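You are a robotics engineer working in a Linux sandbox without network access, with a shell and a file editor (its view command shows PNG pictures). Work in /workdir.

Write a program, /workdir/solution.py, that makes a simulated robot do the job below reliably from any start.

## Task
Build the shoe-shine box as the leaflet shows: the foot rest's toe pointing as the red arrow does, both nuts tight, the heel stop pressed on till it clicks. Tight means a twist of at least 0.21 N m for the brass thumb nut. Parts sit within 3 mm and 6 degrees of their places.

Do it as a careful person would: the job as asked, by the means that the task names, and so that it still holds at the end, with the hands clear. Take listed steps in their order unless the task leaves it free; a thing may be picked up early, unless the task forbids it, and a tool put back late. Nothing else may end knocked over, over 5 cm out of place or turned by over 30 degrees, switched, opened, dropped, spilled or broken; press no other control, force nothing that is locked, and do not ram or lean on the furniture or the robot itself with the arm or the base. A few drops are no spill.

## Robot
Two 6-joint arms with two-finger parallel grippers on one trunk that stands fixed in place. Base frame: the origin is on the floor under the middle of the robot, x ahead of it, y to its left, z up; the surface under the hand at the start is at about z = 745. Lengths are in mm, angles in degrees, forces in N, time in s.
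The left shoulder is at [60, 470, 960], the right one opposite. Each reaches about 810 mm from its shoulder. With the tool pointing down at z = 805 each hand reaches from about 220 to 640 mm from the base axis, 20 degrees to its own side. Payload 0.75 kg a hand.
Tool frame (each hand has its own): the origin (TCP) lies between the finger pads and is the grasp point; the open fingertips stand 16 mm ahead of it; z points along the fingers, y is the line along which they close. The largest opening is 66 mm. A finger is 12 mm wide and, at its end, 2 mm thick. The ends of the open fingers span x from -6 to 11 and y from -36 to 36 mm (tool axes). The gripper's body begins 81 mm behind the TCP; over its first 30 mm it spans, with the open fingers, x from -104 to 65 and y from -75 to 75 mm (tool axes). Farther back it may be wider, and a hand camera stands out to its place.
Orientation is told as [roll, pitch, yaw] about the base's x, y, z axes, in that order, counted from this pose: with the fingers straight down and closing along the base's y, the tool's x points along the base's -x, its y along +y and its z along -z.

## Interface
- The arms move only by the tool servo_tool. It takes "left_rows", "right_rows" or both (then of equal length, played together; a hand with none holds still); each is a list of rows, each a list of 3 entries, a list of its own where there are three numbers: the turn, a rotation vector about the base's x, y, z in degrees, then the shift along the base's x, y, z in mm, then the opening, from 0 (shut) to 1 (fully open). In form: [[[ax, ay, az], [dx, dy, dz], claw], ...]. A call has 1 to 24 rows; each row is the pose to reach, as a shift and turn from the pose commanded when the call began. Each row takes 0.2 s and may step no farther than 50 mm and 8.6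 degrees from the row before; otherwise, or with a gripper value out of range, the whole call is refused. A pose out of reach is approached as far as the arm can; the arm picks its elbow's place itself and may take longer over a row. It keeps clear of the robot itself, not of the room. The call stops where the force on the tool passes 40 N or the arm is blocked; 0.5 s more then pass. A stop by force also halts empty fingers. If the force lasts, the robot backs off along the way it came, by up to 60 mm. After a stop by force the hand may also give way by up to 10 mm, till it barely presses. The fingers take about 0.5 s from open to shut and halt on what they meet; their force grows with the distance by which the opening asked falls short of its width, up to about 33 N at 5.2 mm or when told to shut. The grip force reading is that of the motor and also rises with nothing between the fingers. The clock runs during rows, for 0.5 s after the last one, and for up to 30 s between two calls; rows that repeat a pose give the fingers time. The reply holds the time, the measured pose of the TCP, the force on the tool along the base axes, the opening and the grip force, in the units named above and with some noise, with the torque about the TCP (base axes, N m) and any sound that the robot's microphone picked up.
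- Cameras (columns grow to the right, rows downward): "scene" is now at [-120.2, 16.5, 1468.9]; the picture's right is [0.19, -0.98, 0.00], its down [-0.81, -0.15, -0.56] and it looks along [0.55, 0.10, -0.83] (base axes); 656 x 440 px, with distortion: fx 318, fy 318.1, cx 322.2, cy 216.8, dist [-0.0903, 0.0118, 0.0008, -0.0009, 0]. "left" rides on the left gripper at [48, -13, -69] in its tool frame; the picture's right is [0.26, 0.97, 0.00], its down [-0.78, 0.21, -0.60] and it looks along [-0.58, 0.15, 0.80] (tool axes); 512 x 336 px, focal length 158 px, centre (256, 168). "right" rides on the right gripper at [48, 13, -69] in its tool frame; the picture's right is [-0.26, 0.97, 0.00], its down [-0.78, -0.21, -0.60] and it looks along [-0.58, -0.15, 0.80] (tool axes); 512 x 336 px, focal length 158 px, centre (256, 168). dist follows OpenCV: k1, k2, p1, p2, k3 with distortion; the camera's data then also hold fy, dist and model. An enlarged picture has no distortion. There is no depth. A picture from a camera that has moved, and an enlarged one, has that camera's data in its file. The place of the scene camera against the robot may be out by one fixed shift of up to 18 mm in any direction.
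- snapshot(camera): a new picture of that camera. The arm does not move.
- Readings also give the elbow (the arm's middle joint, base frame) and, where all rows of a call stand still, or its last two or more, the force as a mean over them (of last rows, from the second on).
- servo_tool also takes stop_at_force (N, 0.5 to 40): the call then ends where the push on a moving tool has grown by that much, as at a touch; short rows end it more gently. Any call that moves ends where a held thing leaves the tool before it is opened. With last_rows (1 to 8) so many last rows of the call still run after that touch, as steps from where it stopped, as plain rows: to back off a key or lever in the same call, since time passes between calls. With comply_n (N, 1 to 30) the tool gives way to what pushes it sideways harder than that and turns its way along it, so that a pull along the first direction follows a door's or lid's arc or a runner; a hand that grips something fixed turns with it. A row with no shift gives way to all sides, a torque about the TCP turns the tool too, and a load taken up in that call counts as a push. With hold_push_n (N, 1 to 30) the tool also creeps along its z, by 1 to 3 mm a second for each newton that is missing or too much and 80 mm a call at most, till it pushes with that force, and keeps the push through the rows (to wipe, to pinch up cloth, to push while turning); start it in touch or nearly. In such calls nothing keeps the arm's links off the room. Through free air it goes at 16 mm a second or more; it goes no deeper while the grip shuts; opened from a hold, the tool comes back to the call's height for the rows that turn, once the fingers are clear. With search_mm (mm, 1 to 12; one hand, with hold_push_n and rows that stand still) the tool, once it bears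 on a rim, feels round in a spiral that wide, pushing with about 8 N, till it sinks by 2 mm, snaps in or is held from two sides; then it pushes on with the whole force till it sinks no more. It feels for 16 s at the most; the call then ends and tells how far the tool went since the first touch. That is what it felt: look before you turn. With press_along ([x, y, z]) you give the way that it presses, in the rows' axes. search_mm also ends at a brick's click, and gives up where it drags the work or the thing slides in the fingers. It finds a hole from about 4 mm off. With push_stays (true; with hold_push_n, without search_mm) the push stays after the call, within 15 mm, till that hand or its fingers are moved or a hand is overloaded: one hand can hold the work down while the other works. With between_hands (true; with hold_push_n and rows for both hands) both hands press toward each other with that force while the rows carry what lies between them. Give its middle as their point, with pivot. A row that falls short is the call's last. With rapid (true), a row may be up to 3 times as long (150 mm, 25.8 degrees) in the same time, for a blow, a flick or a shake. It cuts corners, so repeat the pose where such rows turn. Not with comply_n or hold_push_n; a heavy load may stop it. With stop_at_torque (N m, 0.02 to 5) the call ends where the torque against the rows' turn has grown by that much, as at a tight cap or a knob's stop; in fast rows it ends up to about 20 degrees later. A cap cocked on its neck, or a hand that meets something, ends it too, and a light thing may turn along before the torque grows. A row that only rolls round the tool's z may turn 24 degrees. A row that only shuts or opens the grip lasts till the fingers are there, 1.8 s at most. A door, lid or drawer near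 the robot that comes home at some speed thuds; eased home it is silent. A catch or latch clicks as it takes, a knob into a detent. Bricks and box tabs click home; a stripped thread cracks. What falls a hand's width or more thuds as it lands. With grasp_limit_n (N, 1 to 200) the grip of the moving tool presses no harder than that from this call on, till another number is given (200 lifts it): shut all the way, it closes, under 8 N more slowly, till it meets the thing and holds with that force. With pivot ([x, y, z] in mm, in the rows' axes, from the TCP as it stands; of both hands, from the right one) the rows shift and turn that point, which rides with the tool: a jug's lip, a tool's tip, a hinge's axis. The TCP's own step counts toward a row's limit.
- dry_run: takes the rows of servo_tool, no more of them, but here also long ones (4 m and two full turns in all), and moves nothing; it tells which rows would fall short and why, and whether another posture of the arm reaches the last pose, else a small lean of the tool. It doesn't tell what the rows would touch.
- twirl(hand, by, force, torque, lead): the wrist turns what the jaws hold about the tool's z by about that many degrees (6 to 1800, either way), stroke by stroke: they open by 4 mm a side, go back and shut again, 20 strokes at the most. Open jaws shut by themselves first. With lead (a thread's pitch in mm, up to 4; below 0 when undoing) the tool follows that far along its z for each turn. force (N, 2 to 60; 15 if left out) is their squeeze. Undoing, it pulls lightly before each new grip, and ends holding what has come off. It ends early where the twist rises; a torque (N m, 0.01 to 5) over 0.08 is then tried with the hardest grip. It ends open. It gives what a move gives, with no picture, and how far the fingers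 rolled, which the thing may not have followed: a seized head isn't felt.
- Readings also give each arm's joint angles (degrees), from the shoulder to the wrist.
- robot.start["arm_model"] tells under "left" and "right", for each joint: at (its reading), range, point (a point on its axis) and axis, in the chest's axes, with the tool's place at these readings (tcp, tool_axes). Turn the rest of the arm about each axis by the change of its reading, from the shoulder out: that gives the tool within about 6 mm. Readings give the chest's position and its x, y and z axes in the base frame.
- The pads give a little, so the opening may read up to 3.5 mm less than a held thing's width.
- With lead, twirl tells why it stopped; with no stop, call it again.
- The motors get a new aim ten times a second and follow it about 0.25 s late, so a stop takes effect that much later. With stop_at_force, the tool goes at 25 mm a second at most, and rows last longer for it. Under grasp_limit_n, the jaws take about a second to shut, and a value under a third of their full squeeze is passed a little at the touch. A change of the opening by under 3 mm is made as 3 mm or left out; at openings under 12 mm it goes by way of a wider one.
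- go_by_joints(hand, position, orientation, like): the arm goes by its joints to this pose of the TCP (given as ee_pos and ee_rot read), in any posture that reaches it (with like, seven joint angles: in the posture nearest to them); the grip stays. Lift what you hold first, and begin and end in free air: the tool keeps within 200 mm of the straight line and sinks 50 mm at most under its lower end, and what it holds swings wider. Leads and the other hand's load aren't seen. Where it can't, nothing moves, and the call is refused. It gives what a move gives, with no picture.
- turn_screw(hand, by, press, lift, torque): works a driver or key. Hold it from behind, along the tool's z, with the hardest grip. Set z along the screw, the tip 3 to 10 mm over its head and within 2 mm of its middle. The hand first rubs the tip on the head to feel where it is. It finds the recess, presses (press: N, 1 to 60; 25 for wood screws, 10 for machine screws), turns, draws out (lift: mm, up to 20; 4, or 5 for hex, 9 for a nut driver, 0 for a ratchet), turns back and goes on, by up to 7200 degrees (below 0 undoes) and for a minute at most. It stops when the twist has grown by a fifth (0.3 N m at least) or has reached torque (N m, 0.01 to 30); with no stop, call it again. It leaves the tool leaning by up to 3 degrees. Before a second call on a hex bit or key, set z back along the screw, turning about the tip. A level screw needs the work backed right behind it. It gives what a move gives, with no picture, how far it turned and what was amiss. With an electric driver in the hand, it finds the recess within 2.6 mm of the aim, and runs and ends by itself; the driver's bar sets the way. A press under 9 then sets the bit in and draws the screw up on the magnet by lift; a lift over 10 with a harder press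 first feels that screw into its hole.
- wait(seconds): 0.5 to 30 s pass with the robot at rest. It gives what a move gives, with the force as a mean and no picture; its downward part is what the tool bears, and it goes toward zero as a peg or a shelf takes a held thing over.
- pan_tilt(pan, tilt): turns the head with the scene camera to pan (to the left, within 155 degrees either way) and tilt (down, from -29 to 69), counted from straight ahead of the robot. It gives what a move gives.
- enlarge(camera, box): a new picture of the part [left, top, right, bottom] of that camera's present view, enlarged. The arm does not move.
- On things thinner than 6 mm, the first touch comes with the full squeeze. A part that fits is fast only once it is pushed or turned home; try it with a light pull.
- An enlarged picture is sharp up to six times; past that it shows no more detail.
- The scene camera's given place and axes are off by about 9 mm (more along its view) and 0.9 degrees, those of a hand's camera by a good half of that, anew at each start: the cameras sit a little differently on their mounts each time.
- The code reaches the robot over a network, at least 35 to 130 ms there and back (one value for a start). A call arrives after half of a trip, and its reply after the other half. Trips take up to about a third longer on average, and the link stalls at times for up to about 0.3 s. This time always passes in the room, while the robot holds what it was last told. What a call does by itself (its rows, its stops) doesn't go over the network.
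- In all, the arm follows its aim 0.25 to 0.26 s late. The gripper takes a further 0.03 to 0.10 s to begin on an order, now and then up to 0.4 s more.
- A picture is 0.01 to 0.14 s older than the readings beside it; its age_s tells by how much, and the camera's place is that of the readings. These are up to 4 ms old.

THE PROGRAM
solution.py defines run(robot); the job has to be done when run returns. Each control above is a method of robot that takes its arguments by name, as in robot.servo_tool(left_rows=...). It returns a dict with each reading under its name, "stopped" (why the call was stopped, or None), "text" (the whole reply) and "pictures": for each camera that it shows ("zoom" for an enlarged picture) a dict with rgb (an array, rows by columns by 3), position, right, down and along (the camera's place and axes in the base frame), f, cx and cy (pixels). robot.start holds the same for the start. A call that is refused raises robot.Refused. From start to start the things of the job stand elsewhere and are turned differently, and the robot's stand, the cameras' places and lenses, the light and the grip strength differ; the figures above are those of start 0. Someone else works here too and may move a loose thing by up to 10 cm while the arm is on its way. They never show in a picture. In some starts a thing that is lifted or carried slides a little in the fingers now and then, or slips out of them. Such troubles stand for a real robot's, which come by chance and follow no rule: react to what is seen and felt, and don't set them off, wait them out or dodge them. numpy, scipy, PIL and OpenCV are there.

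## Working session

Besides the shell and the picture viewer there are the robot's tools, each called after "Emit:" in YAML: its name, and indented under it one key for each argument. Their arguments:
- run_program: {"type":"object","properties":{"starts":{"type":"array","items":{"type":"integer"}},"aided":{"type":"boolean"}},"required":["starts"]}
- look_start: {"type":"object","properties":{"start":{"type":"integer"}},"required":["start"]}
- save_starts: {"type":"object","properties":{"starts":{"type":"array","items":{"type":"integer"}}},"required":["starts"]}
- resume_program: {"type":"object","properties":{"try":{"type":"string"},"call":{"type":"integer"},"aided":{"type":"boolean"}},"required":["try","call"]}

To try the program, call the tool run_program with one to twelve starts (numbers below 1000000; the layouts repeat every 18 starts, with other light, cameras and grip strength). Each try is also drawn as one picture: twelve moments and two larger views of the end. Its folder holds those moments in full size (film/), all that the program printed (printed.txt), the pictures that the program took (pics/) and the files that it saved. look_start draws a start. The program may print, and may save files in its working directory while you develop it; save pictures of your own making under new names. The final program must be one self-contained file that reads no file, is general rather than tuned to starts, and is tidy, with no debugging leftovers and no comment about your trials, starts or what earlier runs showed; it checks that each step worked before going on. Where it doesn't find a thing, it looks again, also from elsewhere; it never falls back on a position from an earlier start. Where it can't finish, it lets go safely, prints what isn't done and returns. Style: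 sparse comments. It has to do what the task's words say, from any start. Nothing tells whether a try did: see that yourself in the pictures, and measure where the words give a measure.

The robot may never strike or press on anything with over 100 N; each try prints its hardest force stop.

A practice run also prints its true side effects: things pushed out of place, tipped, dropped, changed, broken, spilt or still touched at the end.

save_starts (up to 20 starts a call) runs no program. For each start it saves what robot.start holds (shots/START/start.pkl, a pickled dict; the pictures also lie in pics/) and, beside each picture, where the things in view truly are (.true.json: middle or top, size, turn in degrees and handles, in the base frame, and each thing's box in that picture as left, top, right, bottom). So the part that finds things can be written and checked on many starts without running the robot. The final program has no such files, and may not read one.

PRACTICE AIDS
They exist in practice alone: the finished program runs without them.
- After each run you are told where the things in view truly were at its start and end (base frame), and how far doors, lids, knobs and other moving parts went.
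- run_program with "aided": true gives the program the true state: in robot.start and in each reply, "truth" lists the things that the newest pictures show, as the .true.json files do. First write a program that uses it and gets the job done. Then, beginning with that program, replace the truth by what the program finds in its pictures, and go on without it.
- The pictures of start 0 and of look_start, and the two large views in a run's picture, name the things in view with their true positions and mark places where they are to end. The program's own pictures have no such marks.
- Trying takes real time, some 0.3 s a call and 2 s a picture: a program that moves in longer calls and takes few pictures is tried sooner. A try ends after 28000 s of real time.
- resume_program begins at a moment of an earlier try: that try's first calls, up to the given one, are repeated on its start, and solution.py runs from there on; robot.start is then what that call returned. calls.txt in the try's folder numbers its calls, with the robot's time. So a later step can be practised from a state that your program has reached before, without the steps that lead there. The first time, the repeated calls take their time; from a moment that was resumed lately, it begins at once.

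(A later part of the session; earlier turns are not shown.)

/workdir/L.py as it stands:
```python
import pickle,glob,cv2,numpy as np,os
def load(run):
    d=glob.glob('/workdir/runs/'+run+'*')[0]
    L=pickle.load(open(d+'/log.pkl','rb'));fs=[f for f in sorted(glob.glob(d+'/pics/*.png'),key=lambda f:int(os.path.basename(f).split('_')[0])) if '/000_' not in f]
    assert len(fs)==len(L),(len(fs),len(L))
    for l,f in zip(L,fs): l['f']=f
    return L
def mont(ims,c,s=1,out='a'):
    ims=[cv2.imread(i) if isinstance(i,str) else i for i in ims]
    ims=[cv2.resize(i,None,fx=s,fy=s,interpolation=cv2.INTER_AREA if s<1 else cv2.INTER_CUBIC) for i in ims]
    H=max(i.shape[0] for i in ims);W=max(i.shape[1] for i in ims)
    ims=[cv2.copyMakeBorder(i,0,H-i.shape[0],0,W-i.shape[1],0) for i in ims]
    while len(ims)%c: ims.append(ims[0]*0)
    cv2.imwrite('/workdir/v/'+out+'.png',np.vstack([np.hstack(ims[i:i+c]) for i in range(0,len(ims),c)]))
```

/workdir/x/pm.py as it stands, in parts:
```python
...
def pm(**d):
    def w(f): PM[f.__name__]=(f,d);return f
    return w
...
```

Emit:
run_program:
  starts: [0,1,2,3,4,5,6,7,8,9,10,11]
  aided: true

```text
start 0: the program ran to its end; ended at 204 s after 118 calls; force stops 0; side effects: none; picture: runs/006_start0/film.png
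truly, at the start (base frame, mm): shine box floor middle [450.0, 6.0, 817.0], turned 5.0 degrees; grooved corner post middle [634.0, 198.0, 800.0], turned -123.0 degrees; grooved corner post middle [731.0, 453.0, 800.0], turned -158.0 degrees; grooved corner post middle [424.0, 205.0, 800.0], turned -22.0 degrees; grooved corner post middle [529.0, 477.0, 806.0], turned 8.0 degrees; notched side wall middle [451.0, 390.0, 778.0], turned -90.0 degrees; tall end wall middle [545.0, 390.0, 792.0], turned -90.0 degrees; notched side wall middle [498.0, 390.0, 778.0], turned -90.0 degrees; tall end wall middle [592.0, 390.0, 792.0], turned -90.0 degrees; eared divider middle [404.0, 390.0, 778.0], turned -90.0 degrees; cross rail middle [637.0, -339.0, 752.0], turned 96.0 degrees; turned pillar middle [390.0, -298.0, 767.0], turned -83.0 degrees; cross rail middle [513.0, -398.0, 752.0], turned -87.0 degrees; turned pillar middle [475.0, -336.0, 767.0], turned 180.0 degrees; long bridge bar middle [463.0, -159.0, 757.0], turned -3.0 degrees; sole-shaped foot rest middle [708.0, -248.0, 756.0], turned -175.0 degrees
truly, at the end (base frame, mm): shine box floor middle [450.0, 6.0, 817.0], turned 5.0 degrees; grooved corner post middle [634.0, 198.0, 800.0], turned -123.0 degrees; grooved corner post middle [731.0, 453.0, 800.0], turned -158.0 degrees; grooved corner post middle [424.0, 205.0, 800.0], turned -22.0 degrees; grooved corner post middle [529.0, 477.0, 806.0], turned 8.0 degrees; notched side wall middle [451.0, 390.0, 778.0], turned -90.0 degrees; tall end wall middle [545.0, 390.0, 792.0], turned -90.0 degrees; notched side wall middle [498.0, 390.0, 778.0], turned -90.0 degrees; tall end wall middle [592.0, 390.0, 792.0], turned -90.0 degrees; eared divider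 middle [404.0, 390.0, 778.0], turned -90.0 degrees; cross rail middle [637.0, -339.0, 752.0], turned 96.0 degrees; turned pillar middle [390.0, -298.0, 767.0], turned -83.0 degrees; cross rail middle [513.0, -398.0, 752.0], turned -87.0 degrees; turned pillar middle [475.0, -336.0, 767.0], turned 180.0 degrees; long bridge bar middle [463.0, -159.0, 757.0], turned -3.0 degrees; sole-shaped foot rest middle [708.0, -248.0, 756.0], turned -175.0 degrees

start 1: the program ran to its end; ended at 180 s after 105 calls; force stops 0; side effects: none; picture: runs/006_start1/film.png
truly, at the start (base frame, mm): shine box floor middle [529.0, 89.0, 817.0], turned -85.0 degrees; grooved corner post middle [699.0, 567.0, 800.0], turned 2.0 degrees; grooved corner post middle [540.0, 567.0, 800.0], turned -179.0 degrees; grooved corner post middle [322.0, 382.0, 800.0], turned 62.0 degrees; grooved corner post middle [612.0, 253.0, 774.0], turned -43.0 degrees; notched side wall middle [492.0, 400.0, 778.0], turned -90.0 degrees; tall end wall middle [586.0, 400.0, 792.0], turned -90.0 degrees; notched side wall middle [539.0, 400.0, 778.0], turned -90.0 degrees; tall end wall middle [633.0, 400.0, 792.0], turned -90.0 degrees; eared divider middle [445.0, 400.0, 778.0], turned -90.0 degrees; cross rail middle [488.0, -294.0, 752.0], turned -87.0 degrees; turned pillar middle [326.0, -37.0, 767.0], turned -42.0 degrees; cross rail middle [638.0, -385.0, 752.0], turned -163.0 degrees; turned pillar middle [440.0, -445.0, 767.0], turned 153.0 degrees; long bridge bar middle [495.0, -114.0, 757.0], turned -1.0 degrees; sole-shaped foot rest middle [592.0, -198.0, 756.0], turned 1.0 degrees
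truly, at the end (base frame, mm): shine box floor middle [529.0, 89.0, 817.0], turned -85.0 degrees; grooved corner post middle [699.0, 567.0, 800.0], turned 2.0 degrees; grooved corner post middle [540.0, 567.0, 800.0], turned -179.0 degrees; grooved corner post middle [322.0, 382.0, 800.0], turned 62.0 degrees; grooved corner post middle [612.0, 253.0, 774.0], turned -43.0 degrees; notched side wall middle [492.0, 400.0, 778.0], turned -90.0 degrees; tall end wall middle [586.0, 400.0, 792.0], turned -90.0 degrees; notched side wall middle [539.0, 400.0, 778.0], turned -90.0 degrees; tall end wall middle [633.0, 400.0, 792.0], turned -90.0 degrees; eared divider middle [445.0, 400.0, 778.0], turned -90.0 degrees; cross rail middle [488.0, -294.0, 752.0], turned -87.0 degrees; turned pillar middle [326.0, -37.0, 767.0], turned -42.0 degrees; cross rail middle [638.0, -385.0, 752.0], turned -163.0 degrees; turned pillar middle [440.0, -445.0, 767.0], turned 153.0 degrees; long bridge bar middle [495.0, -114.0, 757.0], turned -1.0 degrees; sole-shaped foot rest middle [592.0, -198.0, 756.0], turned 1.0 degrees

start 2: the program ran to its end; ended at 138 s after 97 calls; force stops 0; side effects: none; picture: runs/006_start2/film.png
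truly, at the start (base frame, mm): shine box floor middle [569.0, 17.0, 817.0], turned -93.0 degrees; grooved corner post middle [814.0, 335.0, 800.0], turned -29.0 degrees; grooved corner post middle [718.0, 329.0, 800.0], turned -56.0 degrees; grooved corner post middle [629.0, 197.0, 800.0], turned -177.0 degrees; grooved corner post middle [619.0, 558.0, 800.0], turned 140.0 degrees; notched side wall middle [450.0, 352.0, 778.0], turned -90.0 degrees; tall end wall middle [544.0, 352.0, 792.0], turned -90.0 degrees; notched side wall middle [497.0, 352.0, 778.0], turned -90.0 degrees; tall end wall middle [591.0, 352.0, 792.0], turned -90.0 degrees; eared divider middle [403.0, 353.0, 778.0], turned -90.0 degrees; cross rail middle [657.0, -341.0, 752.0], turned -85.0 degrees; turned pillar middle [324.0, -264.0, 767.0], turned -57.0 degrees; cross rail middle [661.0, -456.0, 752.0], turned -110.0 degrees; turned pillar middle [493.0, -398.0, 767.0], turned -53.0 degrees; long bridge bar middle [482.0, -184.0, 757.0], turned 0.0 degrees; sole-shaped foot rest middle [584.0, -274.0, 756.0], turned 179.0 degrees
truly, at the end (base frame, mm): shine box floor middle [569.0, 17.0, 817.0], turned -93.0 degrees; grooved corner post middle [814.0, 335.0, 800.0], turned -29.0 degrees; grooved corner post middle [718.0, 329.0, 800.0], turned -56.0 degrees; grooved corner post middle [629.0, 197.0, 800.0], turned -177.0 degrees; grooved corner post middle [619.0, 558.0, 800.0], turned 140.0 degrees; notched side wall middle [450.0, 352.0, 778.0], turned -90.0 degrees; tall end wall middle [544.0, 352.0, 792.0], turned -90.0 degrees; notched side wall middle [497.0, 352.0, 778.0], turned -90.0 degrees; tall end wall middle [591.0, 352.0, 792.0], turned -90.0 degrees; eared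 divider middle [403.0, 353.0, 778.0], turned -90.0 degrees; cross rail middle [657.0, -341.0, 752.0], turned -85.0 degrees; turned pillar middle [324.0, -264.0, 767.0], turned -57.0 degrees; cross rail middle [661.0, -456.0, 752.0], turned -110.0 degrees; turned pillar middle [493.0, -398.0, 767.0], turned -53.0 degrees; long bridge bar middle [482.0, -184.0, 757.0], turned 0.0 degrees; sole-shaped foot rest middle [584.0, -274.0, 756.0], turned 179.0 degrees

start 3: the program ran to its end; ended at 156 s after 100 calls; force stops 0; side effects: none; picture: runs/006_start3/film.png
truly, at the start (base frame, mm): shine box floor middle [573.0, 157.0, 817.0], turned -101.0 degrees; grooved corner post middle [602.0, 633.0, 759.0], turned 59.0 degrees; grooved corner post middle [815.0, 555.0, 800.0], turned 95.0 degrees; grooved corner post middle [519.0, 649.0, 800.0], turned 179.0 degrees; grooved corner post middle [762.0, 388.0, 800.0], turned 155.0 degrees; notched side wall middle [477.0, 448.0, 778.0], turned -89.0 degrees; tall end wall middle [571.0, 450.0, 792.0], turned -89.0 degrees; notched side wall middle [524.0, 449.0, 778.0], turned -89.0 degrees; tall end wall middle [618.0, 451.0, 792.0], turned -89.0 degrees; eared divider middle [430.0, 447.0, 778.0], turned -89.0 degrees; cross rail middle [610.0, -239.0, 752.0], turned -91.0 degrees; turned pillar middle [313.0, -238.0, 767.0], turned -169.0 degrees; cross rail middle [722.0, -327.0, 752.0], turned 92.0 degrees; turned pillar middle [504.0, -405.0, 767.0], turned -177.0 degrees; long bridge bar middle [576.0, -56.0, 757.0], turned 6.0 degrees; sole-shaped foot rest middle [511.0, -158.0, 756.0], turned 3.0 degrees
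truly, at the end (base frame, mm): shine box floor middle [573.0, 157.0, 817.0], turned -101.0 degrees; grooved corner post middle [602.0, 633.0, 759.0], turned 59.0 degrees; grooved corner post middle [815.0, 555.0, 800.0], turned 95.0 degrees; grooved corner post middle [519.0, 649.0, 800.0], turned 179.0 degrees; grooved corner post middle [762.0, 388.0, 800.0], turned 155.0 degrees; notched side wall middle [477.0, 448.0, 778.0], turned -89.0 degrees; tall end wall middle [571.0, 450.0, 792.0], turned -89.0 degrees; notched side wall middle [524.0, 449.0, 778.0], turned -89.0 degrees; tall end wall middle [618.0, 451.0, 792.0], turned -89.0 degrees; eared divider middle [430.0, 447.0, 778.0], turned -89.0 degrees; cross rail middle [610.0, -239.0, 752.0], turned -91.0 degrees; turned pillar middle [313.0, -238.0, 767.0], turned -169.0 degrees; cross rail middle [722.0, -327.0, 752.0], turned 92.0 degrees; turned pillar middle [504.0, -405.0, 767.0], turned -177.0 degrees; long bridge bar middle [576.0, -56.0, 757.0], turned 6.0 degrees; sole-shaped foot rest middle [511.0, -158.0, 756.0], turned 3.0 degrees

start 4: the program ran to its end; ended at 133 s after 97 calls; force stops 0; side effects: none; picture: runs/006_start4/film.png
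truly, at the start (base frame, mm): shine box floor middle [490.0, 98.0, 817.0], turned -163.0 degrees; grooved corner post middle [798.0, 437.0, 800.0], turned 142.0 degrees; grooved corner post middle [616.0, 491.0, 806.0], turned -146.0 degrees; grooved corner post middle [325.0, 323.0, 800.0], turned 98.0 degrees; grooved corner post middle [631.0, 265.0, 800.0], turned 132.0 degrees; notched side wall middle [492.0, 400.0, 778.0], turned -90.0 degrees; tall end wall middle [586.0, 400.0, 792.0], turned -90.0 degrees; notched side wall middle [539.0, 400.0, 778.0], turned -90.0 degrees; tall end wall middle [633.0, 400.0, 792.0], turned -90.0 degrees; eared divider middle [445.0, 400.0, 778.0], turned -90.0 degrees; cross rail middle [619.0, -297.0, 752.0], turned -89.0 degrees; turned pillar middle [740.0, -457.0, 767.0], turned -129.0 degrees; cross rail middle [610.0, -387.0, 752.0], turned -92.0 degrees; turned pillar middle [499.0, -220.0, 767.0], turned -5.0 degrees; long bridge bar middle [561.0, -112.0, 757.0], turned -179.0 degrees; sole-shaped foot rest middle [668.0, -217.0, 756.0], turned 1.0 degrees
truly, at the end (base frame, mm): shine box floor middle [490.0, 98.0, 817.0], turned -163.0 degrees; grooved corner post middle [798.0, 437.0, 800.0], turned 142.0 degrees; grooved corner post middle [616.0, 491.0, 806.0], turned -146.0 degrees; grooved corner post middle [325.0, 323.0, 800.0], turned 98.0 degrees; grooved corner post middle [631.0, 265.0, 800.0], turned 132.0 degrees; notched side wall middle [492.0, 400.0, 778.0], turned -90.0 degrees; tall end wall middle [586.0, 400.0, 792.0], turned -90.0 degrees; notched side wall middle [539.0, 400.0, 778.0], turned -90.0 degrees; tall end wall middle [633.0, 400.0, 792.0], turned -90.0 degrees; eared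 divider middle [445.0, 400.0, 778.0], turned -90.0 degrees; cross rail middle [619.0, -297.0, 752.0], turned -89.0 degrees; turned pillar middle [740.0, -457.0, 767.0], turned -129.0 degrees; cross rail middle [610.0, -387.0, 752.0], turned -92.0 degrees; turned pillar middle [499.0, -220.0, 767.0], turned -5.0 degrees; long bridge bar middle [561.0, -112.0, 757.0], turned -179.0 degrees; sole-shaped foot rest middle [668.0, -217.0, 756.0], turned 1.0 degrees

start 5: the program ran to its end; ended at 170 s after 103 calls; force stops 0; side effects: none; picture: runs/006_start5/film.png
truly, at the start (base frame, mm): shine box floor middle [502.0, 60.0, 817.0], turned 171.0 degrees; grooved corner post middle [559.0, 560.0, 800.0], turned 54.0 degrees; grooved corner post middle [626.0, 512.0, 806.0], turned 132.0 degrees; grooved corner post middle [449.0, 221.0, 800.0], turned -74.0 degrees; grooved corner post middle [674.0, 226.0, 800.0], turned 23.0 degrees; notched side wall middle [492.0, 400.0, 778.0], turned -90.0 degrees; tall end wall middle [586.0, 400.0, 792.0], turned -90.0 degrees; notched side wall middle [539.0, 400.0, 778.0], turned -90.0 degrees; tall end wall middle [633.0, 400.0, 792.0], turned -90.0 degrees; eared divider middle [445.0, 400.0, 778.0], turned -90.0 degrees; cross rail middle [566.0, -361.0, 752.0], turned 2.0 degrees; turned pillar middle [353.0, -98.0, 767.0], turned -48.0 degrees; cross rail middle [627.0, -394.0, 752.0], turned 2.0 degrees; turned pillar middle [691.0, -402.0, 767.0], turned 175.0 degrees; long bridge bar middle [571.0, -126.0, 757.0], turned 9.0 degrees; sole-shaped foot rest middle [701.0, -244.0, 756.0], turned 11.0 degrees
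truly, at the end (base frame, mm): shine box floor middle [502.0, 60.0, 817.0], turned 171.0 degrees; grooved corner post middle [559.0, 560.0, 800.0], turned 54.0 degrees; grooved corner post middle [626.0, 512.0, 806.0], turned 132.0 degrees; grooved corner post middle [449.0, 221.0, 800.0], turned -74.0 degrees; grooved corner post middle [674.0, 226.0, 800.0], turned 23.0 degrees; notched side wall middle [492.0, 400.0, 778.0], turned -90.0 degrees; tall end wall middle [586.0, 400.0, 792.0], turned -90.0 degrees; notched side wall middle [539.0, 400.0, 778.0], turned -90.0 degrees; tall end wall middle [633.0, 400.0, 792.0], turned -90.0 degrees; eared divider middle [445.0, 400.0, 778.0], turned -90.0 degrees; cross rail middle [566.0, -361.0, 752.0], turned 2.0 degrees; turned pillar middle [353.0, -98.0, 767.0], turned -48.0 degrees; cross rail middle [627.0, -394.0, 752.0], turned 2.0 degrees; turned pillar middle [691.0, -402.0, 767.0], turned 175.0 degrees; long bridge bar middle [571.0, -126.0, 757.0], turned 9.0 degrees; sole-shaped foot rest middle [701.0, -244.0, 756.0], turned 11.0 degrees

start 6: the program ran to its end; ended at 177 s after 104 calls; force stops 0; side effects: none; picture: runs/006_start6/film.png
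truly, at the start (base frame, mm): shine box floor middle [567.0, -32.0, 817.0], turned -83.0 degrees; grooved corner post middle [796.0, 352.0, 800.0], turned -56.0 degrees; grooved corner post middle [790.0, 247.0, 800.0], turned -31.0 degrees; grooved corner post middle [414.0, 148.0, 800.0], turned -66.0 degrees; grooved corner post middle [520.0, 485.0, 800.0], turned 19.0 degrees; notched side wall middle [492.0, 300.0, 778.0], turned -90.0 degrees; tall end wall middle [586.0, 300.0, 792.0], turned -90.0 degrees; notched side wall middle [539.0, 300.0, 778.0], turned -90.0 degrees; tall end wall middle [633.0, 300.0, 792.0], turned -90.0 degrees; eared divider middle [445.0, 300.0, 778.0], turned -90.0 degrees; cross rail middle [610.0, -390.0, 752.0], turned -92.0 degrees; turned pillar middle [383.0, -311.0, 767.0], turned -29.0 degrees; cross rail middle [563.0, -542.0, 752.0], turned -71.0 degrees; turned pillar middle [392.0, -444.0, 767.0], turned -79.0 degrees; long bridge bar middle [582.0, -226.0, 757.0], turned -1.0 degrees; sole-shaped foot rest middle [564.0, -325.0, 756.0], turned 1.0 degrees
truly, at the end (base frame, mm): shine box floor middle [567.0, -32.0, 817.0], turned -83.0 degrees; grooved corner post middle [796.0, 352.0, 800.0], turned -56.0 degrees; grooved corner post middle [790.0, 247.0, 800.0], turned -31.0 degrees; grooved corner post middle [414.0, 148.0, 800.0], turned -66.0 degrees; grooved corner post middle [520.0, 485.0, 800.0], turned 19.0 degrees; notched side wall middle [492.0, 300.0, 778.0], turned -90.0 degrees; tall end wall middle [586.0, 300.0, 792.0], turned -90.0 degrees; notched side wall middle [539.0, 300.0, 778.0], turned -90.0 degrees; tall end wall middle [633.0, 300.0, 792.0], turned -90.0 degrees; eared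 divider middle [445.0, 300.0, 778.0], turned -90.0 degrees; cross rail middle [610.0, -390.0, 752.0], turned -92.0 degrees; turned pillar middle [383.0, -311.0, 767.0], turned -29.0 degrees; cross rail middle [563.0, -542.0, 752.0], turned -71.0 degrees; turned pillar middle [392.0, -444.0, 767.0], turned -79.0 degrees; long bridge bar middle [582.0, -226.0, 757.0], turned -1.0 degrees; sole-shaped foot rest middle [564.0, -325.0, 756.0], turned 1.0 degrees

start 7: the program ran to its end; ended at 179 s after 104 calls; force stops 0; side effects: none; picture: runs/006_start7/film.png
truly, at the start (base frame, mm): shine box floor middle [568.0, 144.0, 817.0], turned -95.0 degrees; grooved corner post middle [362.0, 484.0, 800.0], turned -104.0 degrees; grooved corner post middle [825.0, 409.0, 800.0], turned 12.0 degrees; grooved corner post middle [774.0, 507.0, 800.0], turned -13.0 degrees; grooved corner post middle [594.0, 366.0, 765.0], turned -106.0 degrees; notched side wall middle [492.0, 450.0, 778.0], turned -90.0 degrees; tall end wall middle [586.0, 450.0, 792.0], turned -90.0 degrees; notched side wall middle [539.0, 450.0, 778.0], turned -90.0 degrees; tall end wall middle [633.0, 450.0, 792.0], turned -90.0 degrees; eared divider middle [445.0, 450.0, 778.0], turned -90.0 degrees; cross rail middle [577.0, -239.0, 752.0], turned -87.0 degrees; turned pillar middle [348.0, -28.0, 767.0], turned 127.0 degrees; cross rail middle [727.0, -315.0, 752.0], turned -109.0 degrees; turned pillar middle [706.0, -153.0, 767.0], turned -156.0 degrees; long bridge bar middle [553.0, -74.0, 757.0], turned 2.0 degrees; sole-shaped foot rest middle [550.0, -162.0, 756.0], turned 4.0 degrees
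truly, at the end (base frame, mm): shine box floor middle [568.0, 144.0, 817.0], turned -95.0 degrees; grooved corner post middle [362.0, 484.0, 800.0], turned -104.0 degrees; grooved corner post middle [825.0, 409.0, 800.0], turned 12.0 degrees; grooved corner post middle [774.0, 507.0, 800.0], turned -13.0 degrees; grooved corner post middle [594.0, 366.0, 765.0], turned -106.0 degrees; notched side wall middle [492.0, 450.0, 778.0], turned -90.0 degrees; tall end wall middle [586.0, 450.0, 792.0], turned -90.0 degrees; notched side wall middle [539.0, 450.0, 778.0], turned -90.0 degrees; tall end wall middle [633.0, 450.0, 792.0], turned -90.0 degrees; eared divider middle [445.0, 450.0, 778.0], turned -90.0 degrees; cross rail middle [577.0, -239.0, 752.0], turned -87.0 degrees; turned pillar middle [348.0, -28.0, 767.0], turned 127.0 degrees; cross rail middle [727.0, -315.0, 752.0], turned -109.0 degrees; turned pillar middle [706.0, -153.0, 767.0], turned -156.0 degrees; long bridge bar middle [553.0, -74.0, 757.0], turned 2.0 degrees; sole-shaped foot rest middle [550.0, -162.0, 756.0], turned 4.0 degrees

start 8: the program ran to its end; ended at 144 s after 100 calls; force stops 0; side effects: none; picture: runs/006_start8/film.png
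truly, at the start (base frame, mm): shine box floor middle [474.0, 61.0, 817.0], turned 155.0 degrees; grooved corner post middle [394.0, 430.0, 800.0], turned 159.0 degrees; grooved corner post middle [799.0, 473.0, 800.0], turned -156.0 degrees; grooved corner post middle [683.0, 144.0, 800.0], turned -59.0 degrees; grooved corner post middle [577.0, 249.0, 800.0], turned 103.0 degrees; notched side wall middle [513.0, 416.0, 778.0], turned -92.0 degrees; tall end wall middle [607.0, 413.0, 792.0], turned -92.0 degrees; notched side wall middle [560.0, 414.0, 778.0], turned -92.0 degrees; tall end wall middle [654.0, 411.0, 792.0], turned -92.0 degrees; eared divider middle [466.0, 418.0, 778.0], turned -92.0 degrees; cross rail middle [714.0, -310.0, 752.0], turned -101.0 degrees; turned pillar middle [495.0, -450.0, 767.0], turned -175.0 degrees; cross rail middle [712.0, -403.0, 752.0], turned 97.0 degrees; turned pillar middle [368.0, -192.0, 767.0], turned -163.0 degrees; long bridge bar middle [620.0, -120.0, 757.0], turned 0.0 degrees; sole-shaped foot rest middle [685.0, -209.0, 756.0], turned 11.0 degrees
truly, at the end (base frame, mm): shine box floor middle [474.0, 61.0, 817.0], turned 155.0 degrees; grooved corner post middle [394.0, 430.0, 800.0], turned 159.0 degrees; grooved corner post middle [799.0, 473.0, 800.0], turned -156.0 degrees; grooved corner post middle [683.0, 144.0, 800.0], turned -59.0 degrees; grooved corner post middle [577.0, 249.0, 800.0], turned 103.0 degrees; notched side wall middle [513.0, 416.0, 778.0], turned -92.0 degrees; tall end wall middle [607.0, 413.0, 792.0], turned -92.0 degrees; notched side wall middle [560.0, 414.0, 778.0], turned -92.0 degrees; tall end wall middle [654.0, 411.0, 792.0], turned -92.0 degrees; eared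 divider middle [466.0, 418.0, 778.0], turned -92.0 degrees; cross rail middle [714.0, -310.0, 752.0], turned -101.0 degrees; turned pillar middle [495.0, -450.0, 767.0], turned -175.0 degrees; cross rail middle [712.0, -403.0, 752.0], turned 97.0 degrees; turned pillar middle [368.0, -192.0, 767.0], turned -163.0 degrees; long bridge bar middle [620.0, -120.0, 757.0], turned 0.0 degrees; sole-shaped foot rest middle [685.0, -209.0, 756.0], turned 11.0 degrees

start 9: the program ran to its end; ended at 166 s after 102 calls; force stops 0; side effects: none; picture: runs/006_start9/film.png
truly, at the start (base frame, mm): shine box floor middle [535.0, -18.0, 817.0], turned -84.0 degrees; grooved corner post middle [772.0, 443.0, 800.0], turned 118.0 degrees; grooved corner post middle [768.0, 323.0, 800.0], turned 58.0 degrees; grooved corner post middle [688.0, 33.0, 800.0], turned 10.0 degrees; grooved corner post middle [548.0, 395.0, 806.0], turned -86.0 degrees; notched side wall middle [415.0, 308.0, 778.0], turned -93.0 degrees; tall end wall middle [509.0, 302.0, 792.0], turned -93.0 degrees; notched side wall middle [462.0, 305.0, 778.0], turned -93.0 degrees; tall end wall middle [556.0, 300.0, 792.0], turned -93.0 degrees; eared divider middle [368.0, 310.0, 778.0], turned -93.0 degrees; cross rail middle [685.0, -546.0, 752.0], turned -99.0 degrees; turned pillar middle [482.0, -405.0, 767.0], turned 93.0 degrees; cross rail middle [646.0, -470.0, 752.0], turned -84.0 degrees; turned pillar middle [352.0, -343.0, 767.0], turned 173.0 degrees; long bridge bar middle [532.0, -228.0, 757.0], turned -3.0 degrees; sole-shaped foot rest middle [593.0, -305.0, 756.0], turned 2.0 degrees
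truly, at the end (base frame, mm): shine box floor middle [535.0, -18.0, 817.0], turned -84.0 degrees; grooved corner post middle [772.0, 443.0, 800.0], turned 118.0 degrees; grooved corner post middle [768.0, 323.0, 800.0], turned 58.0 degrees; grooved corner post middle [688.0, 33.0, 800.0], turned 10.0 degrees; grooved corner post middle [548.0, 395.0, 806.0], turned -86.0 degrees; notched side wall middle [415.0, 308.0, 778.0], turned -93.0 degrees; tall end wall middle [509.0, 302.0, 792.0], turned -93.0 degrees; notched side wall middle [462.0, 305.0, 778.0], turned -93.0 degrees; tall end wall middle [556.0, 300.0, 792.0], turned -93.0 degrees; eared divider middle [368.0, 310.0, 778.0], turned -93.0 degrees; cross rail middle [685.0, -546.0, 752.0], turned -99.0 degrees; turned pillar middle [482.0, -405.0, 767.0], turned 93.0 degrees; cross rail middle [646.0, -470.0, 752.0], turned -84.0 degrees; turned pillar middle [352.0, -343.0, 767.0], turned 173.0 degrees; long bridge bar middle [532.0, -228.0, 757.0], turned -3.0 degrees; sole-shaped foot rest middle [593.0, -305.0, 756.0], turned 2.0 degrees

start 10: the program ran to its end; ended at 162 s after 101 calls; force stops 0; side effects: none; picture: runs/006_start10/film.png
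truly, at the start (base frame, mm): shine box floor middle [518.0, 35.0, 817.0], turned -90.0 degrees; grooved corner post middle [655.0, 109.0, 800.0], turned 11.0 degrees; grooved corner post middle [735.0, 549.0, 800.0], turned -146.0 degrees; grooved corner post middle [794.0, 243.0, 800.0], turned 142.0 degrees; grooved corner post middle [668.0, 174.0, 800.0], turned -136.0 degrees; notched side wall middle [433.0, 398.0, 778.0], turned -101.0 degrees; tall end wall middle [525.0, 380.0, 792.0], turned -101.0 degrees; notched side wall middle [479.0, 389.0, 778.0], turned -101.0 degrees; tall end wall middle [571.0, 372.0, 792.0], turned -101.0 degrees; eared divider middle [386.0, 407.0, 778.0], turned -101.0 degrees; cross rail middle [514.0, -450.0, 752.0], turned -11.0 degrees; turned pillar middle [571.0, -329.0, 767.0], turned -179.0 degrees; cross rail middle [726.0, -408.0, 752.0], turned -45.0 degrees; turned pillar middle [334.0, -400.0, 767.0], turned -6.0 degrees; long bridge bar middle [528.0, -156.0, 757.0], turned 0.0 degrees; sole-shaped foot rest middle [540.0, -253.0, 756.0], turned -1.0 degrees
truly, at the end (base frame, mm): shine box floor middle [518.0, 35.0, 817.0], turned -90.0 degrees; grooved corner post middle [655.0, 109.0, 800.0], turned 11.0 degrees; grooved corner post middle [735.0, 549.0, 800.0], turned -146.0 degrees; grooved corner post middle [794.0, 243.0, 800.0], turned 142.0 degrees; grooved corner post middle [668.0, 174.0, 800.0], turned -136.0 degrees; notched side wall middle [433.0, 398.0, 778.0], turned -101.0 degrees; tall end wall middle [525.0, 380.0, 792.0], turned -101.0 degrees; notched side wall middle [479.0, 389.0, 778.0], turned -101.0 degrees; tall end wall middle [571.0, 372.0, 792.0], turned -101.0 degrees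; eared divider middle [386.0, 407.0, 778.0], turned -101.0 degrees; cross rail middle [514.0, -450.0, 752.0], turned -11.0 degrees; turned pillar middle [571.0, -329.0, 767.0], turned -179.0 degrees; cross rail middle [726.0, -408.0, 752.0], turned -45.0 degrees; turned pillar middle [334.0, -400.0, 767.0], turned -6.0 degrees; long bridge bar middle [528.0, -156.0, 757.0], turned 0.0 degrees; sole-shaped foot rest middle [540.0, -253.0, 756.0], turned -1.0 degrees

start 11: the program ran to its end; ended at 158 s after 103 calls; force stops 0; side effects: none; picture: runs/006_start11/film.png
truly, at the start (base frame, mm): shine box floor middle [536.0, -40.0, 817.0], turned -89.0 degrees; grooved corner post middle [752.0, 265.0, 800.0], turned -7.0 degrees; grooved corner post middle [394.0, 90.0, 800.0], turned -3.0 degrees; grooved corner post middle [467.0, 164.0, 800.0], turned 141.0 degrees; grooved corner post middle [678.0, 157.0, 800.0], turned 47.0 degrees; notched side wall middle [484.0, 316.0, 778.0], turned -91.0 degrees; tall end wall middle [578.0, 314.0, 792.0], turned -91.0 degrees; notched side wall middle [531.0, 315.0, 778.0], turned -91.0 degrees; tall end wall middle [625.0, 313.0, 792.0], turned -91.0 degrees; eared divider middle [437.0, 317.0, 778.0], turned -91.0 degrees; cross rail middle [444.0, -495.0, 752.0], turned -166.0 degrees; turned pillar middle [409.0, -314.0, 767.0], turned 122.0 degrees; cross rail middle [764.0, -466.0, 752.0], turned 166.0 degrees; turned pillar middle [284.0, -174.0, 767.0], turned -75.0 degrees; long bridge bar middle [555.0, -224.0, 757.0], turned -1.0 degrees; sole-shaped foot rest middle [584.0, -330.0, 756.0], turned -1.0 degrees
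truly, at the end (base frame, mm): shine box floor middle [536.0, -40.0, 817.0], turned -89.0 degrees; grooved corner post middle [752.0, 265.0, 800.0], turned -7.0 degrees; grooved corner post middle [394.0, 90.0, 800.0], turned -3.0 degrees; grooved corner post middle [467.0, 164.0, 800.0], turned 141.0 degrees; grooved corner post middle [678.0, 157.0, 800.0], turned 47.0 degrees; notched side wall middle [484.0, 316.0, 778.0], turned -91.0 degrees; tall end wall middle [578.0, 314.0, 792.0], turned -91.0 degrees; notched side wall middle [531.0, 315.0, 778.0], turned -91.0 degrees; tall end wall middle [625.0, 313.0, 792.0], turned -91.0 degrees; eared divider middle [437.0, 317.0, 778.0], turned -91.0 degrees; cross rail middle [444.0, -495.0, 752.0], turned -166.0 degrees; turned pillar middle [409.0, -314.0, 767.0], turned 122.0 degrees; cross rail middle [764.0, -466.0, 752.0], turned 166.0 degrees; turned pillar middle [284.0, -174.0, 767.0], turned -75.0 degrees; long bridge bar middle [555.0, -224.0, 757.0], turned -1.0 degrees; sole-shaped foot rest middle [584.0, -330.0, 756.0], turned -1.0 degrees
```

Emit:
run_program:
  starts: [12,13,14,15,16,17]
  aided: true

```text
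start 12: the program ran to its end; ended at 172 s after 101 calls; force stops 0; side effects: none; picture: runs/007_start12/film.png
truly, at the start (base frame, mm): shine box floor middle [551.0, 32.0, 817.0], turned -88.0 degrees; grooved corner post middle [575.0, 199.0, 773.0], turned 3.0 degrees; grooved corner post middle [763.0, 374.0, 800.0], turned -102.0 degrees; grooved corner post middle [685.0, 184.0, 800.0], turned 140.0 degrees; grooved corner post middle [358.0, 197.0, 800.0], turned 155.0 degrees; notched side wall middle [469.0, 364.0, 778.0], turned -90.0 degrees; tall end wall middle [563.0, 364.0, 792.0], turned -90.0 degrees; notched side wall middle [516.0, 364.0, 778.0], turned -90.0 degrees; tall end wall middle [610.0, 364.0, 792.0], turned -90.0 degrees; eared divider middle [422.0, 364.0, 778.0], turned -90.0 degrees; cross rail middle [544.0, -345.0, 752.0], turned -96.0 degrees; turned pillar middle [443.0, -453.0, 767.0], turned 16.0 degrees; cross rail middle [577.0, -435.0, 752.0], turned -95.0 degrees; turned pillar middle [389.0, -399.0, 767.0], turned -6.0 degrees; long bridge bar middle [550.0, -161.0, 757.0], turned 2.0 degrees; sole-shaped foot rest middle [681.0, -259.0, 756.0], turned 3.0 degrees
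truly, at the end (base frame, mm): shine box floor middle [551.0, 32.0, 817.0], turned -88.0 degrees; grooved corner post middle [575.0, 199.0, 773.0], turned 3.0 degrees; grooved corner post middle [763.0, 374.0, 800.0], turned -102.0 degrees; grooved corner post middle [685.0, 184.0, 800.0], turned 140.0 degrees; grooved corner post middle [358.0, 197.0, 800.0], turned 155.0 degrees; notched side wall middle [469.0, 364.0, 778.0], turned -90.0 degrees; tall end wall middle [563.0, 364.0, 792.0], turned -90.0 degrees; notched side wall middle [516.0, 364.0, 778.0], turned -90.0 degrees; tall end wall middle [610.0, 364.0, 792.0], turned -90.0 degrees; eared divider middle [422.0, 364.0, 778.0], turned -90.0 degrees; cross rail middle [544.0, -345.0, 752.0], turned -96.0 degrees; turned pillar middle [443.0, -453.0, 767.0], turned 16.0 degrees; cross rail middle [577.0, -435.0, 752.0], turned -95.0 degrees; turned pillar middle [389.0, -399.0, 767.0], turned -6.0 degrees; long bridge bar middle [550.0, -161.0, 757.0], turned 2.0 degrees; sole-shaped foot rest middle [681.0, -259.0, 756.0], turned 3.0 degrees

start 13: the program ran to its end; ended at 173 s after 105 calls; force stops 0; side effects: none; picture: runs/007_start13/film.png
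truly, at the start (base frame, mm): shine box floor middle [394.0, 126.0, 817.0], turned -179.0 degrees; grooved corner post middle [496.0, 457.0, 806.0], turned -101.0 degrees; grooved corner post middle [589.0, 147.0, 800.0], turned 149.0 degrees; grooved corner post middle [569.0, 586.0, 800.0], turned 120.0 degrees; grooved corner post middle [472.0, 266.0, 806.0], turned 93.0 degrees; notched side wall middle [388.0, 373.0, 778.0], turned -95.0 degrees; tall end wall middle [482.0, 364.0, 792.0], turned -95.0 degrees; notched side wall middle [435.0, 368.0, 778.0], turned -95.0 degrees; tall end wall middle [529.0, 360.0, 792.0], turned -95.0 degrees; eared divider middle [341.0, 377.0, 778.0], turned -95.0 degrees; cross rail middle [610.0, -240.0, 752.0], turned -92.0 degrees; turned pillar middle [465.0, -230.0, 767.0], turned -97.0 degrees; cross rail middle [749.0, -352.0, 752.0], turned 114.0 degrees; turned pillar middle [529.0, -304.0, 767.0], turned 88.0 degrees; long bridge bar middle [563.0, -78.0, 757.0], turned 0.0 degrees; sole-shaped foot rest middle [595.0, -162.0, 756.0], turned 0.0 degrees
truly, at the end (base frame, mm): shine box floor middle [394.0, 126.0, 817.0], turned -179.0 degrees; grooved corner post middle [496.0, 457.0, 806.0], turned -101.0 degrees; grooved corner post middle [589.0, 147.0, 800.0], turned 149.0 degrees; grooved corner post middle [569.0, 586.0, 800.0], turned 120.0 degrees; grooved corner post middle [472.0, 266.0, 806.0], turned 93.0 degrees; notched side wall middle [388.0, 373.0, 778.0], turned -95.0 degrees; tall end wall middle [482.0, 364.0, 792.0], turned -95.0 degrees; notched side wall middle [435.0, 368.0, 778.0], turned -95.0 degrees; tall end wall middle [529.0, 360.0, 792.0], turned -95.0 degrees; eared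 divider middle [341.0, 377.0, 778.0], turned -95.0 degrees; cross rail middle [610.0, -240.0, 752.0], turned -92.0 degrees; turned pillar middle [465.0, -230.0, 767.0], turned -97.0 degrees; cross rail middle [749.0, -352.0, 752.0], turned 114.0 degrees; turned pillar middle [529.0, -304.0, 767.0], turned 88.0 degrees; long bridge bar middle [563.0, -78.0, 757.0], turned 0.0 degrees; sole-shaped foot rest middle [595.0, -162.0, 756.0], turned 0.0 degrees

start 14: the program ran to its end; ended at 167 s after 103 calls; force stops 0; side effects: none; picture: runs/007_start14/film.png
truly, at the start (base frame, mm): shine box floor middle [502.0, 54.0, 817.0], turned -90.0 degrees; grooved corner post middle [569.0, 465.0, 806.0], turned -9.0 degrees; grooved corner post middle [777.0, 249.0, 800.0], turned -51.0 degrees; grooved corner post middle [475.0, 224.0, 772.0], turned 90.0 degrees; grooved corner post middle [750.0, 306.0, 800.0], turned -117.0 degrees; notched side wall middle [400.0, 403.0, 778.0], turned -105.0 degrees; tall end wall middle [491.0, 379.0, 792.0], turned -105.0 degrees; notched side wall middle [445.0, 391.0, 778.0], turned -105.0 degrees; tall end wall middle [536.0, 367.0, 792.0], turned -105.0 degrees; eared divider middle [354.0, 415.0, 778.0], turned -105.0 degrees; cross rail middle [667.0, -400.0, 752.0], turned 92.0 degrees; turned pillar middle [392.0, -411.0, 767.0], turned -157.0 degrees; cross rail middle [630.0, -481.0, 752.0], turned -84.0 degrees; turned pillar middle [507.0, -436.0, 767.0], turned -12.0 degrees; long bridge bar middle [557.0, -168.0, 757.0], turned -6.0 degrees; sole-shaped foot rest middle [607.0, -253.0, 756.0], turned -2.0 degrees
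truly, at the end (base frame, mm): shine box floor middle [502.0, 54.0, 817.0], turned -90.0 degrees; grooved corner post middle [569.0, 465.0, 806.0], turned -9.0 degrees; grooved corner post middle [777.0, 249.0, 800.0], turned -51.0 degrees; grooved corner post middle [475.0, 224.0, 772.0], turned 90.0 degrees; grooved corner post middle [750.0, 306.0, 800.0], turned -117.0 degrees; notched side wall middle [400.0, 403.0, 778.0], turned -105.0 degrees; tall end wall middle [491.0, 379.0, 792.0], turned -105.0 degrees; notched side wall middle [445.0, 391.0, 778.0], turned -105.0 degrees; tall end wall middle [536.0, 367.0, 792.0], turned -105.0 degrees; eared divider middle [354.0, 415.0, 778.0], turned -105.0 degrees; cross rail middle [667.0, -400.0, 752.0], turned 92.0 degrees; turned pillar middle [392.0, -411.0, 767.0], turned -157.0 degrees; cross rail middle [630.0, -481.0, 752.0], turned -84.0 degrees; turned pillar middle [507.0, -436.0, 767.0], turned -12.0 degrees; long bridge bar middle [557.0, -168.0, 757.0], turned -6.0 degrees; sole-shaped foot rest middle [607.0, -253.0, 756.0], turned -2.0 degrees

start 15: the program ran to its end; ended at 166 s after 103 calls; force stops 0; side effects: none; picture: runs/007_start15/film.png
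truly, at the start (base frame, mm): shine box floor middle [558.0, -9.0, 817.0], turned 169.0 degrees; grooved corner post middle [542.0, 530.0, 800.0], turned 76.0 degrees; grooved corner post middle [805.0, 368.0, 800.0], turned -125.0 degrees; grooved corner post middle [354.0, 166.0, 800.0], turned 36.0 degrees; grooved corner post middle [610.0, 530.0, 800.0], turned -170.0 degrees; notched side wall middle [471.0, 335.0, 778.0], turned -88.0 degrees; tall end wall middle [565.0, 339.0, 792.0], turned -88.0 degrees; notched side wall middle [518.0, 337.0, 778.0], turned -88.0 degrees; tall end wall middle [612.0, 341.0, 792.0], turned -88.0 degrees; eared divider middle [424.0, 333.0, 778.0], turned -88.0 degrees; cross rail middle [617.0, -345.0, 752.0], turned -88.0 degrees; turned pillar middle [483.0, -303.0, 767.0], turned -37.0 degrees; cross rail middle [573.0, -394.0, 752.0], turned 89.0 degrees; turned pillar middle [571.0, -483.0, 767.0], turned 104.0 degrees; long bridge bar middle [546.0, -175.0, 757.0], turned -3.0 degrees; sole-shaped foot rest middle [689.0, -256.0, 756.0], turned 3.0 degrees
truly, at the end (base frame, mm): shine box floor middle [558.0, -9.0, 817.0], turned 169.0 degrees; grooved corner post middle [542.0, 530.0, 800.0], turned 76.0 degrees; grooved corner post middle [805.0, 368.0, 800.0], turned -125.0 degrees; grooved corner post middle [354.0, 166.0, 800.0], turned 36.0 degrees; grooved corner post middle [610.0, 530.0, 800.0], turned -170.0 degrees; notched side wall middle [471.0, 335.0, 778.0], turned -88.0 degrees; tall end wall middle [565.0, 339.0, 792.0], turned -88.0 degrees; notched side wall middle [518.0, 337.0, 778.0], turned -88.0 degrees; tall end wall middle [612.0, 341.0, 792.0], turned -88.0 degrees; eared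 divider middle [424.0, 333.0, 778.0], turned -88.0 degrees; cross rail middle [617.0, -345.0, 752.0], turned -88.0 degrees; turned pillar middle [483.0, -303.0, 767.0], turned -37.0 degrees; cross rail middle [573.0, -394.0, 752.0], turned 89.0 degrees; turned pillar middle [571.0, -483.0, 767.0], turned 104.0 degrees; long bridge bar middle [546.0, -175.0, 757.0], turned -3.0 degrees; sole-shaped foot rest middle [689.0, -256.0, 756.0], turned 3.0 degrees

start 16: the program ran to its end; ended at 157 s after 102 calls; force stops 0; side effects: none; picture: runs/007_start16/film.png
truly, at the start (base frame, mm): shine box floor middle [417.0, 99.0, 817.0], turned -21.0 degrees; grooved corner post middle [718.0, 515.0, 800.0], turned 70.0 degrees; grooved corner post middle [635.0, 198.0, 800.0], turned 53.0 degrees; grooved corner post middle [465.0, 353.0, 806.0], turned -107.0 degrees; grooved corner post middle [566.0, 610.0, 759.0], turned 178.0 degrees; notched side wall middle [414.0, 466.0, 778.0], turned -110.0 degrees; tall end wall middle [502.0, 434.0, 792.0], turned -110.0 degrees; notched side wall middle [458.0, 450.0, 778.0], turned -110.0 degrees; tall end wall middle [546.0, 419.0, 792.0], turned -110.0 degrees; eared divider middle [370.0, 482.0, 778.0], turned -110.0 degrees; cross rail middle [649.0, -358.0, 752.0], turned -87.0 degrees; turned pillar middle [320.0, -154.0, 767.0], turned -152.0 degrees; cross rail middle [568.0, -440.0, 752.0], turned 107.0 degrees; turned pillar middle [345.0, -300.0, 767.0], turned 110.0 degrees; long bridge bar middle [676.0, -114.0, 757.0], turned -4.0 degrees; sole-shaped foot rest middle [493.0, -216.0, 756.0], turned -14.0 degrees
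truly, at the end (base frame, mm): shine box floor middle [417.0, 99.0, 817.0], turned -21.0 degrees; grooved corner post middle [718.0, 515.0, 800.0], turned 70.0 degrees; grooved corner post middle [635.0, 198.0, 800.0], turned 53.0 degrees; grooved corner post middle [465.0, 353.0, 806.0], turned -107.0 degrees; grooved corner post middle [566.0, 610.0, 759.0], turned 178.0 degrees; notched side wall middle [414.0, 466.0, 778.0], turned -110.0 degrees; tall end wall middle [502.0, 434.0, 792.0], turned -110.0 degrees; notched side wall middle [458.0, 450.0, 778.0], turned -110.0 degrees; tall end wall middle [546.0, 419.0, 792.0], turned -110.0 degrees; eared divider middle [370.0, 482.0, 778.0], turned -110.0 degrees; cross rail middle [649.0, -358.0, 752.0], turned -87.0 degrees; turned pillar middle [320.0, -154.0, 767.0], turned -152.0 degrees; cross rail middle [568.0, -440.0, 752.0], turned 107.0 degrees; turned pillar middle [345.0, -300.0, 767.0], turned 110.0 degrees; long bridge bar middle [676.0, -114.0, 757.0], turned -4.0 degrees; sole-shaped foot rest middle [493.0, -216.0, 756.0], turned -14.0 degrees

start 17: the program ran to its end; ended at 158 s after 101 calls; force stops 0; side effects: none; picture: runs/007_start17/film.png
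truly, at the start (base frame, mm): shine box floor middle [429.0, 31.0, 817.0], turned -145.0 degrees; grooved corner post middle [613.0, 572.0, 800.0], turned -69.0 degrees; grooved corner post middle [664.0, 173.0, 800.0], turned -13.0 degrees; grooved corner post middle [517.0, 289.0, 806.0], turned -57.0 degrees; grooved corner post middle [691.0, 399.0, 800.0], turned -60.0 degrees; notched side wall middle [396.0, 368.0, 778.0], turned -78.0 degrees; tall end wall middle [488.0, 387.0, 792.0], turned -78.0 degrees; notched side wall middle [442.0, 377.0, 778.0], turned -78.0 degrees; tall end wall middle [534.0, 396.0, 792.0], turned -78.0 degrees; eared divider middle [350.0, 358.0, 778.0], turned -78.0 degrees; cross rail middle [717.0, -275.0, 752.0], turned -118.0 degrees; turned pillar middle [384.0, -425.0, 767.0], turned -19.0 degrees; cross rail middle [504.0, -367.0, 752.0], turned -71.0 degrees; turned pillar middle [373.0, -250.0, 767.0], turned 94.0 degrees; long bridge bar middle [466.0, -179.0, 757.0], turned 0.0 degrees; sole-shaped foot rest middle [508.0, -273.0, 756.0], turned 1.0 degrees
truly, at the end (base frame, mm): shine box floor middle [429.0, 31.0, 817.0], turned -145.0 degrees; grooved corner post middle [613.0, 572.0, 800.0], turned -69.0 degrees; grooved corner post middle [664.0, 173.0, 800.0], turned -13.0 degrees; grooved corner post middle [517.0, 289.0, 806.0], turned -57.0 degrees; grooved corner post middle [691.0, 399.0, 800.0], turned -60.0 degrees; notched side wall middle [396.0, 368.0, 778.0], turned -78.0 degrees; tall end wall middle [488.0, 387.0, 792.0], turned -78.0 degrees; notched side wall middle [442.0, 377.0, 778.0], turned -78.0 degrees; tall end wall middle [534.0, 396.0, 792.0], turned -78.0 degrees; eared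 divider middle [350.0, 358.0, 778.0], turned -78.0 degrees; cross rail middle [717.0, -275.0, 752.0], turned -118.0 degrees; turned pillar middle [384.0, -425.0, 767.0], turned -19.0 degrees; cross rail middle [504.0, -367.0, 752.0], turned -71.0 degrees; turned pillar middle [373.0, -250.0, 767.0], turned 94.0 degrees; long bridge bar middle [466.0, -179.0, 757.0], turned 0.0 degrees; sole-shaped foot rest middle [508.0, -273.0, 756.0], turned 1.0 degrees
```

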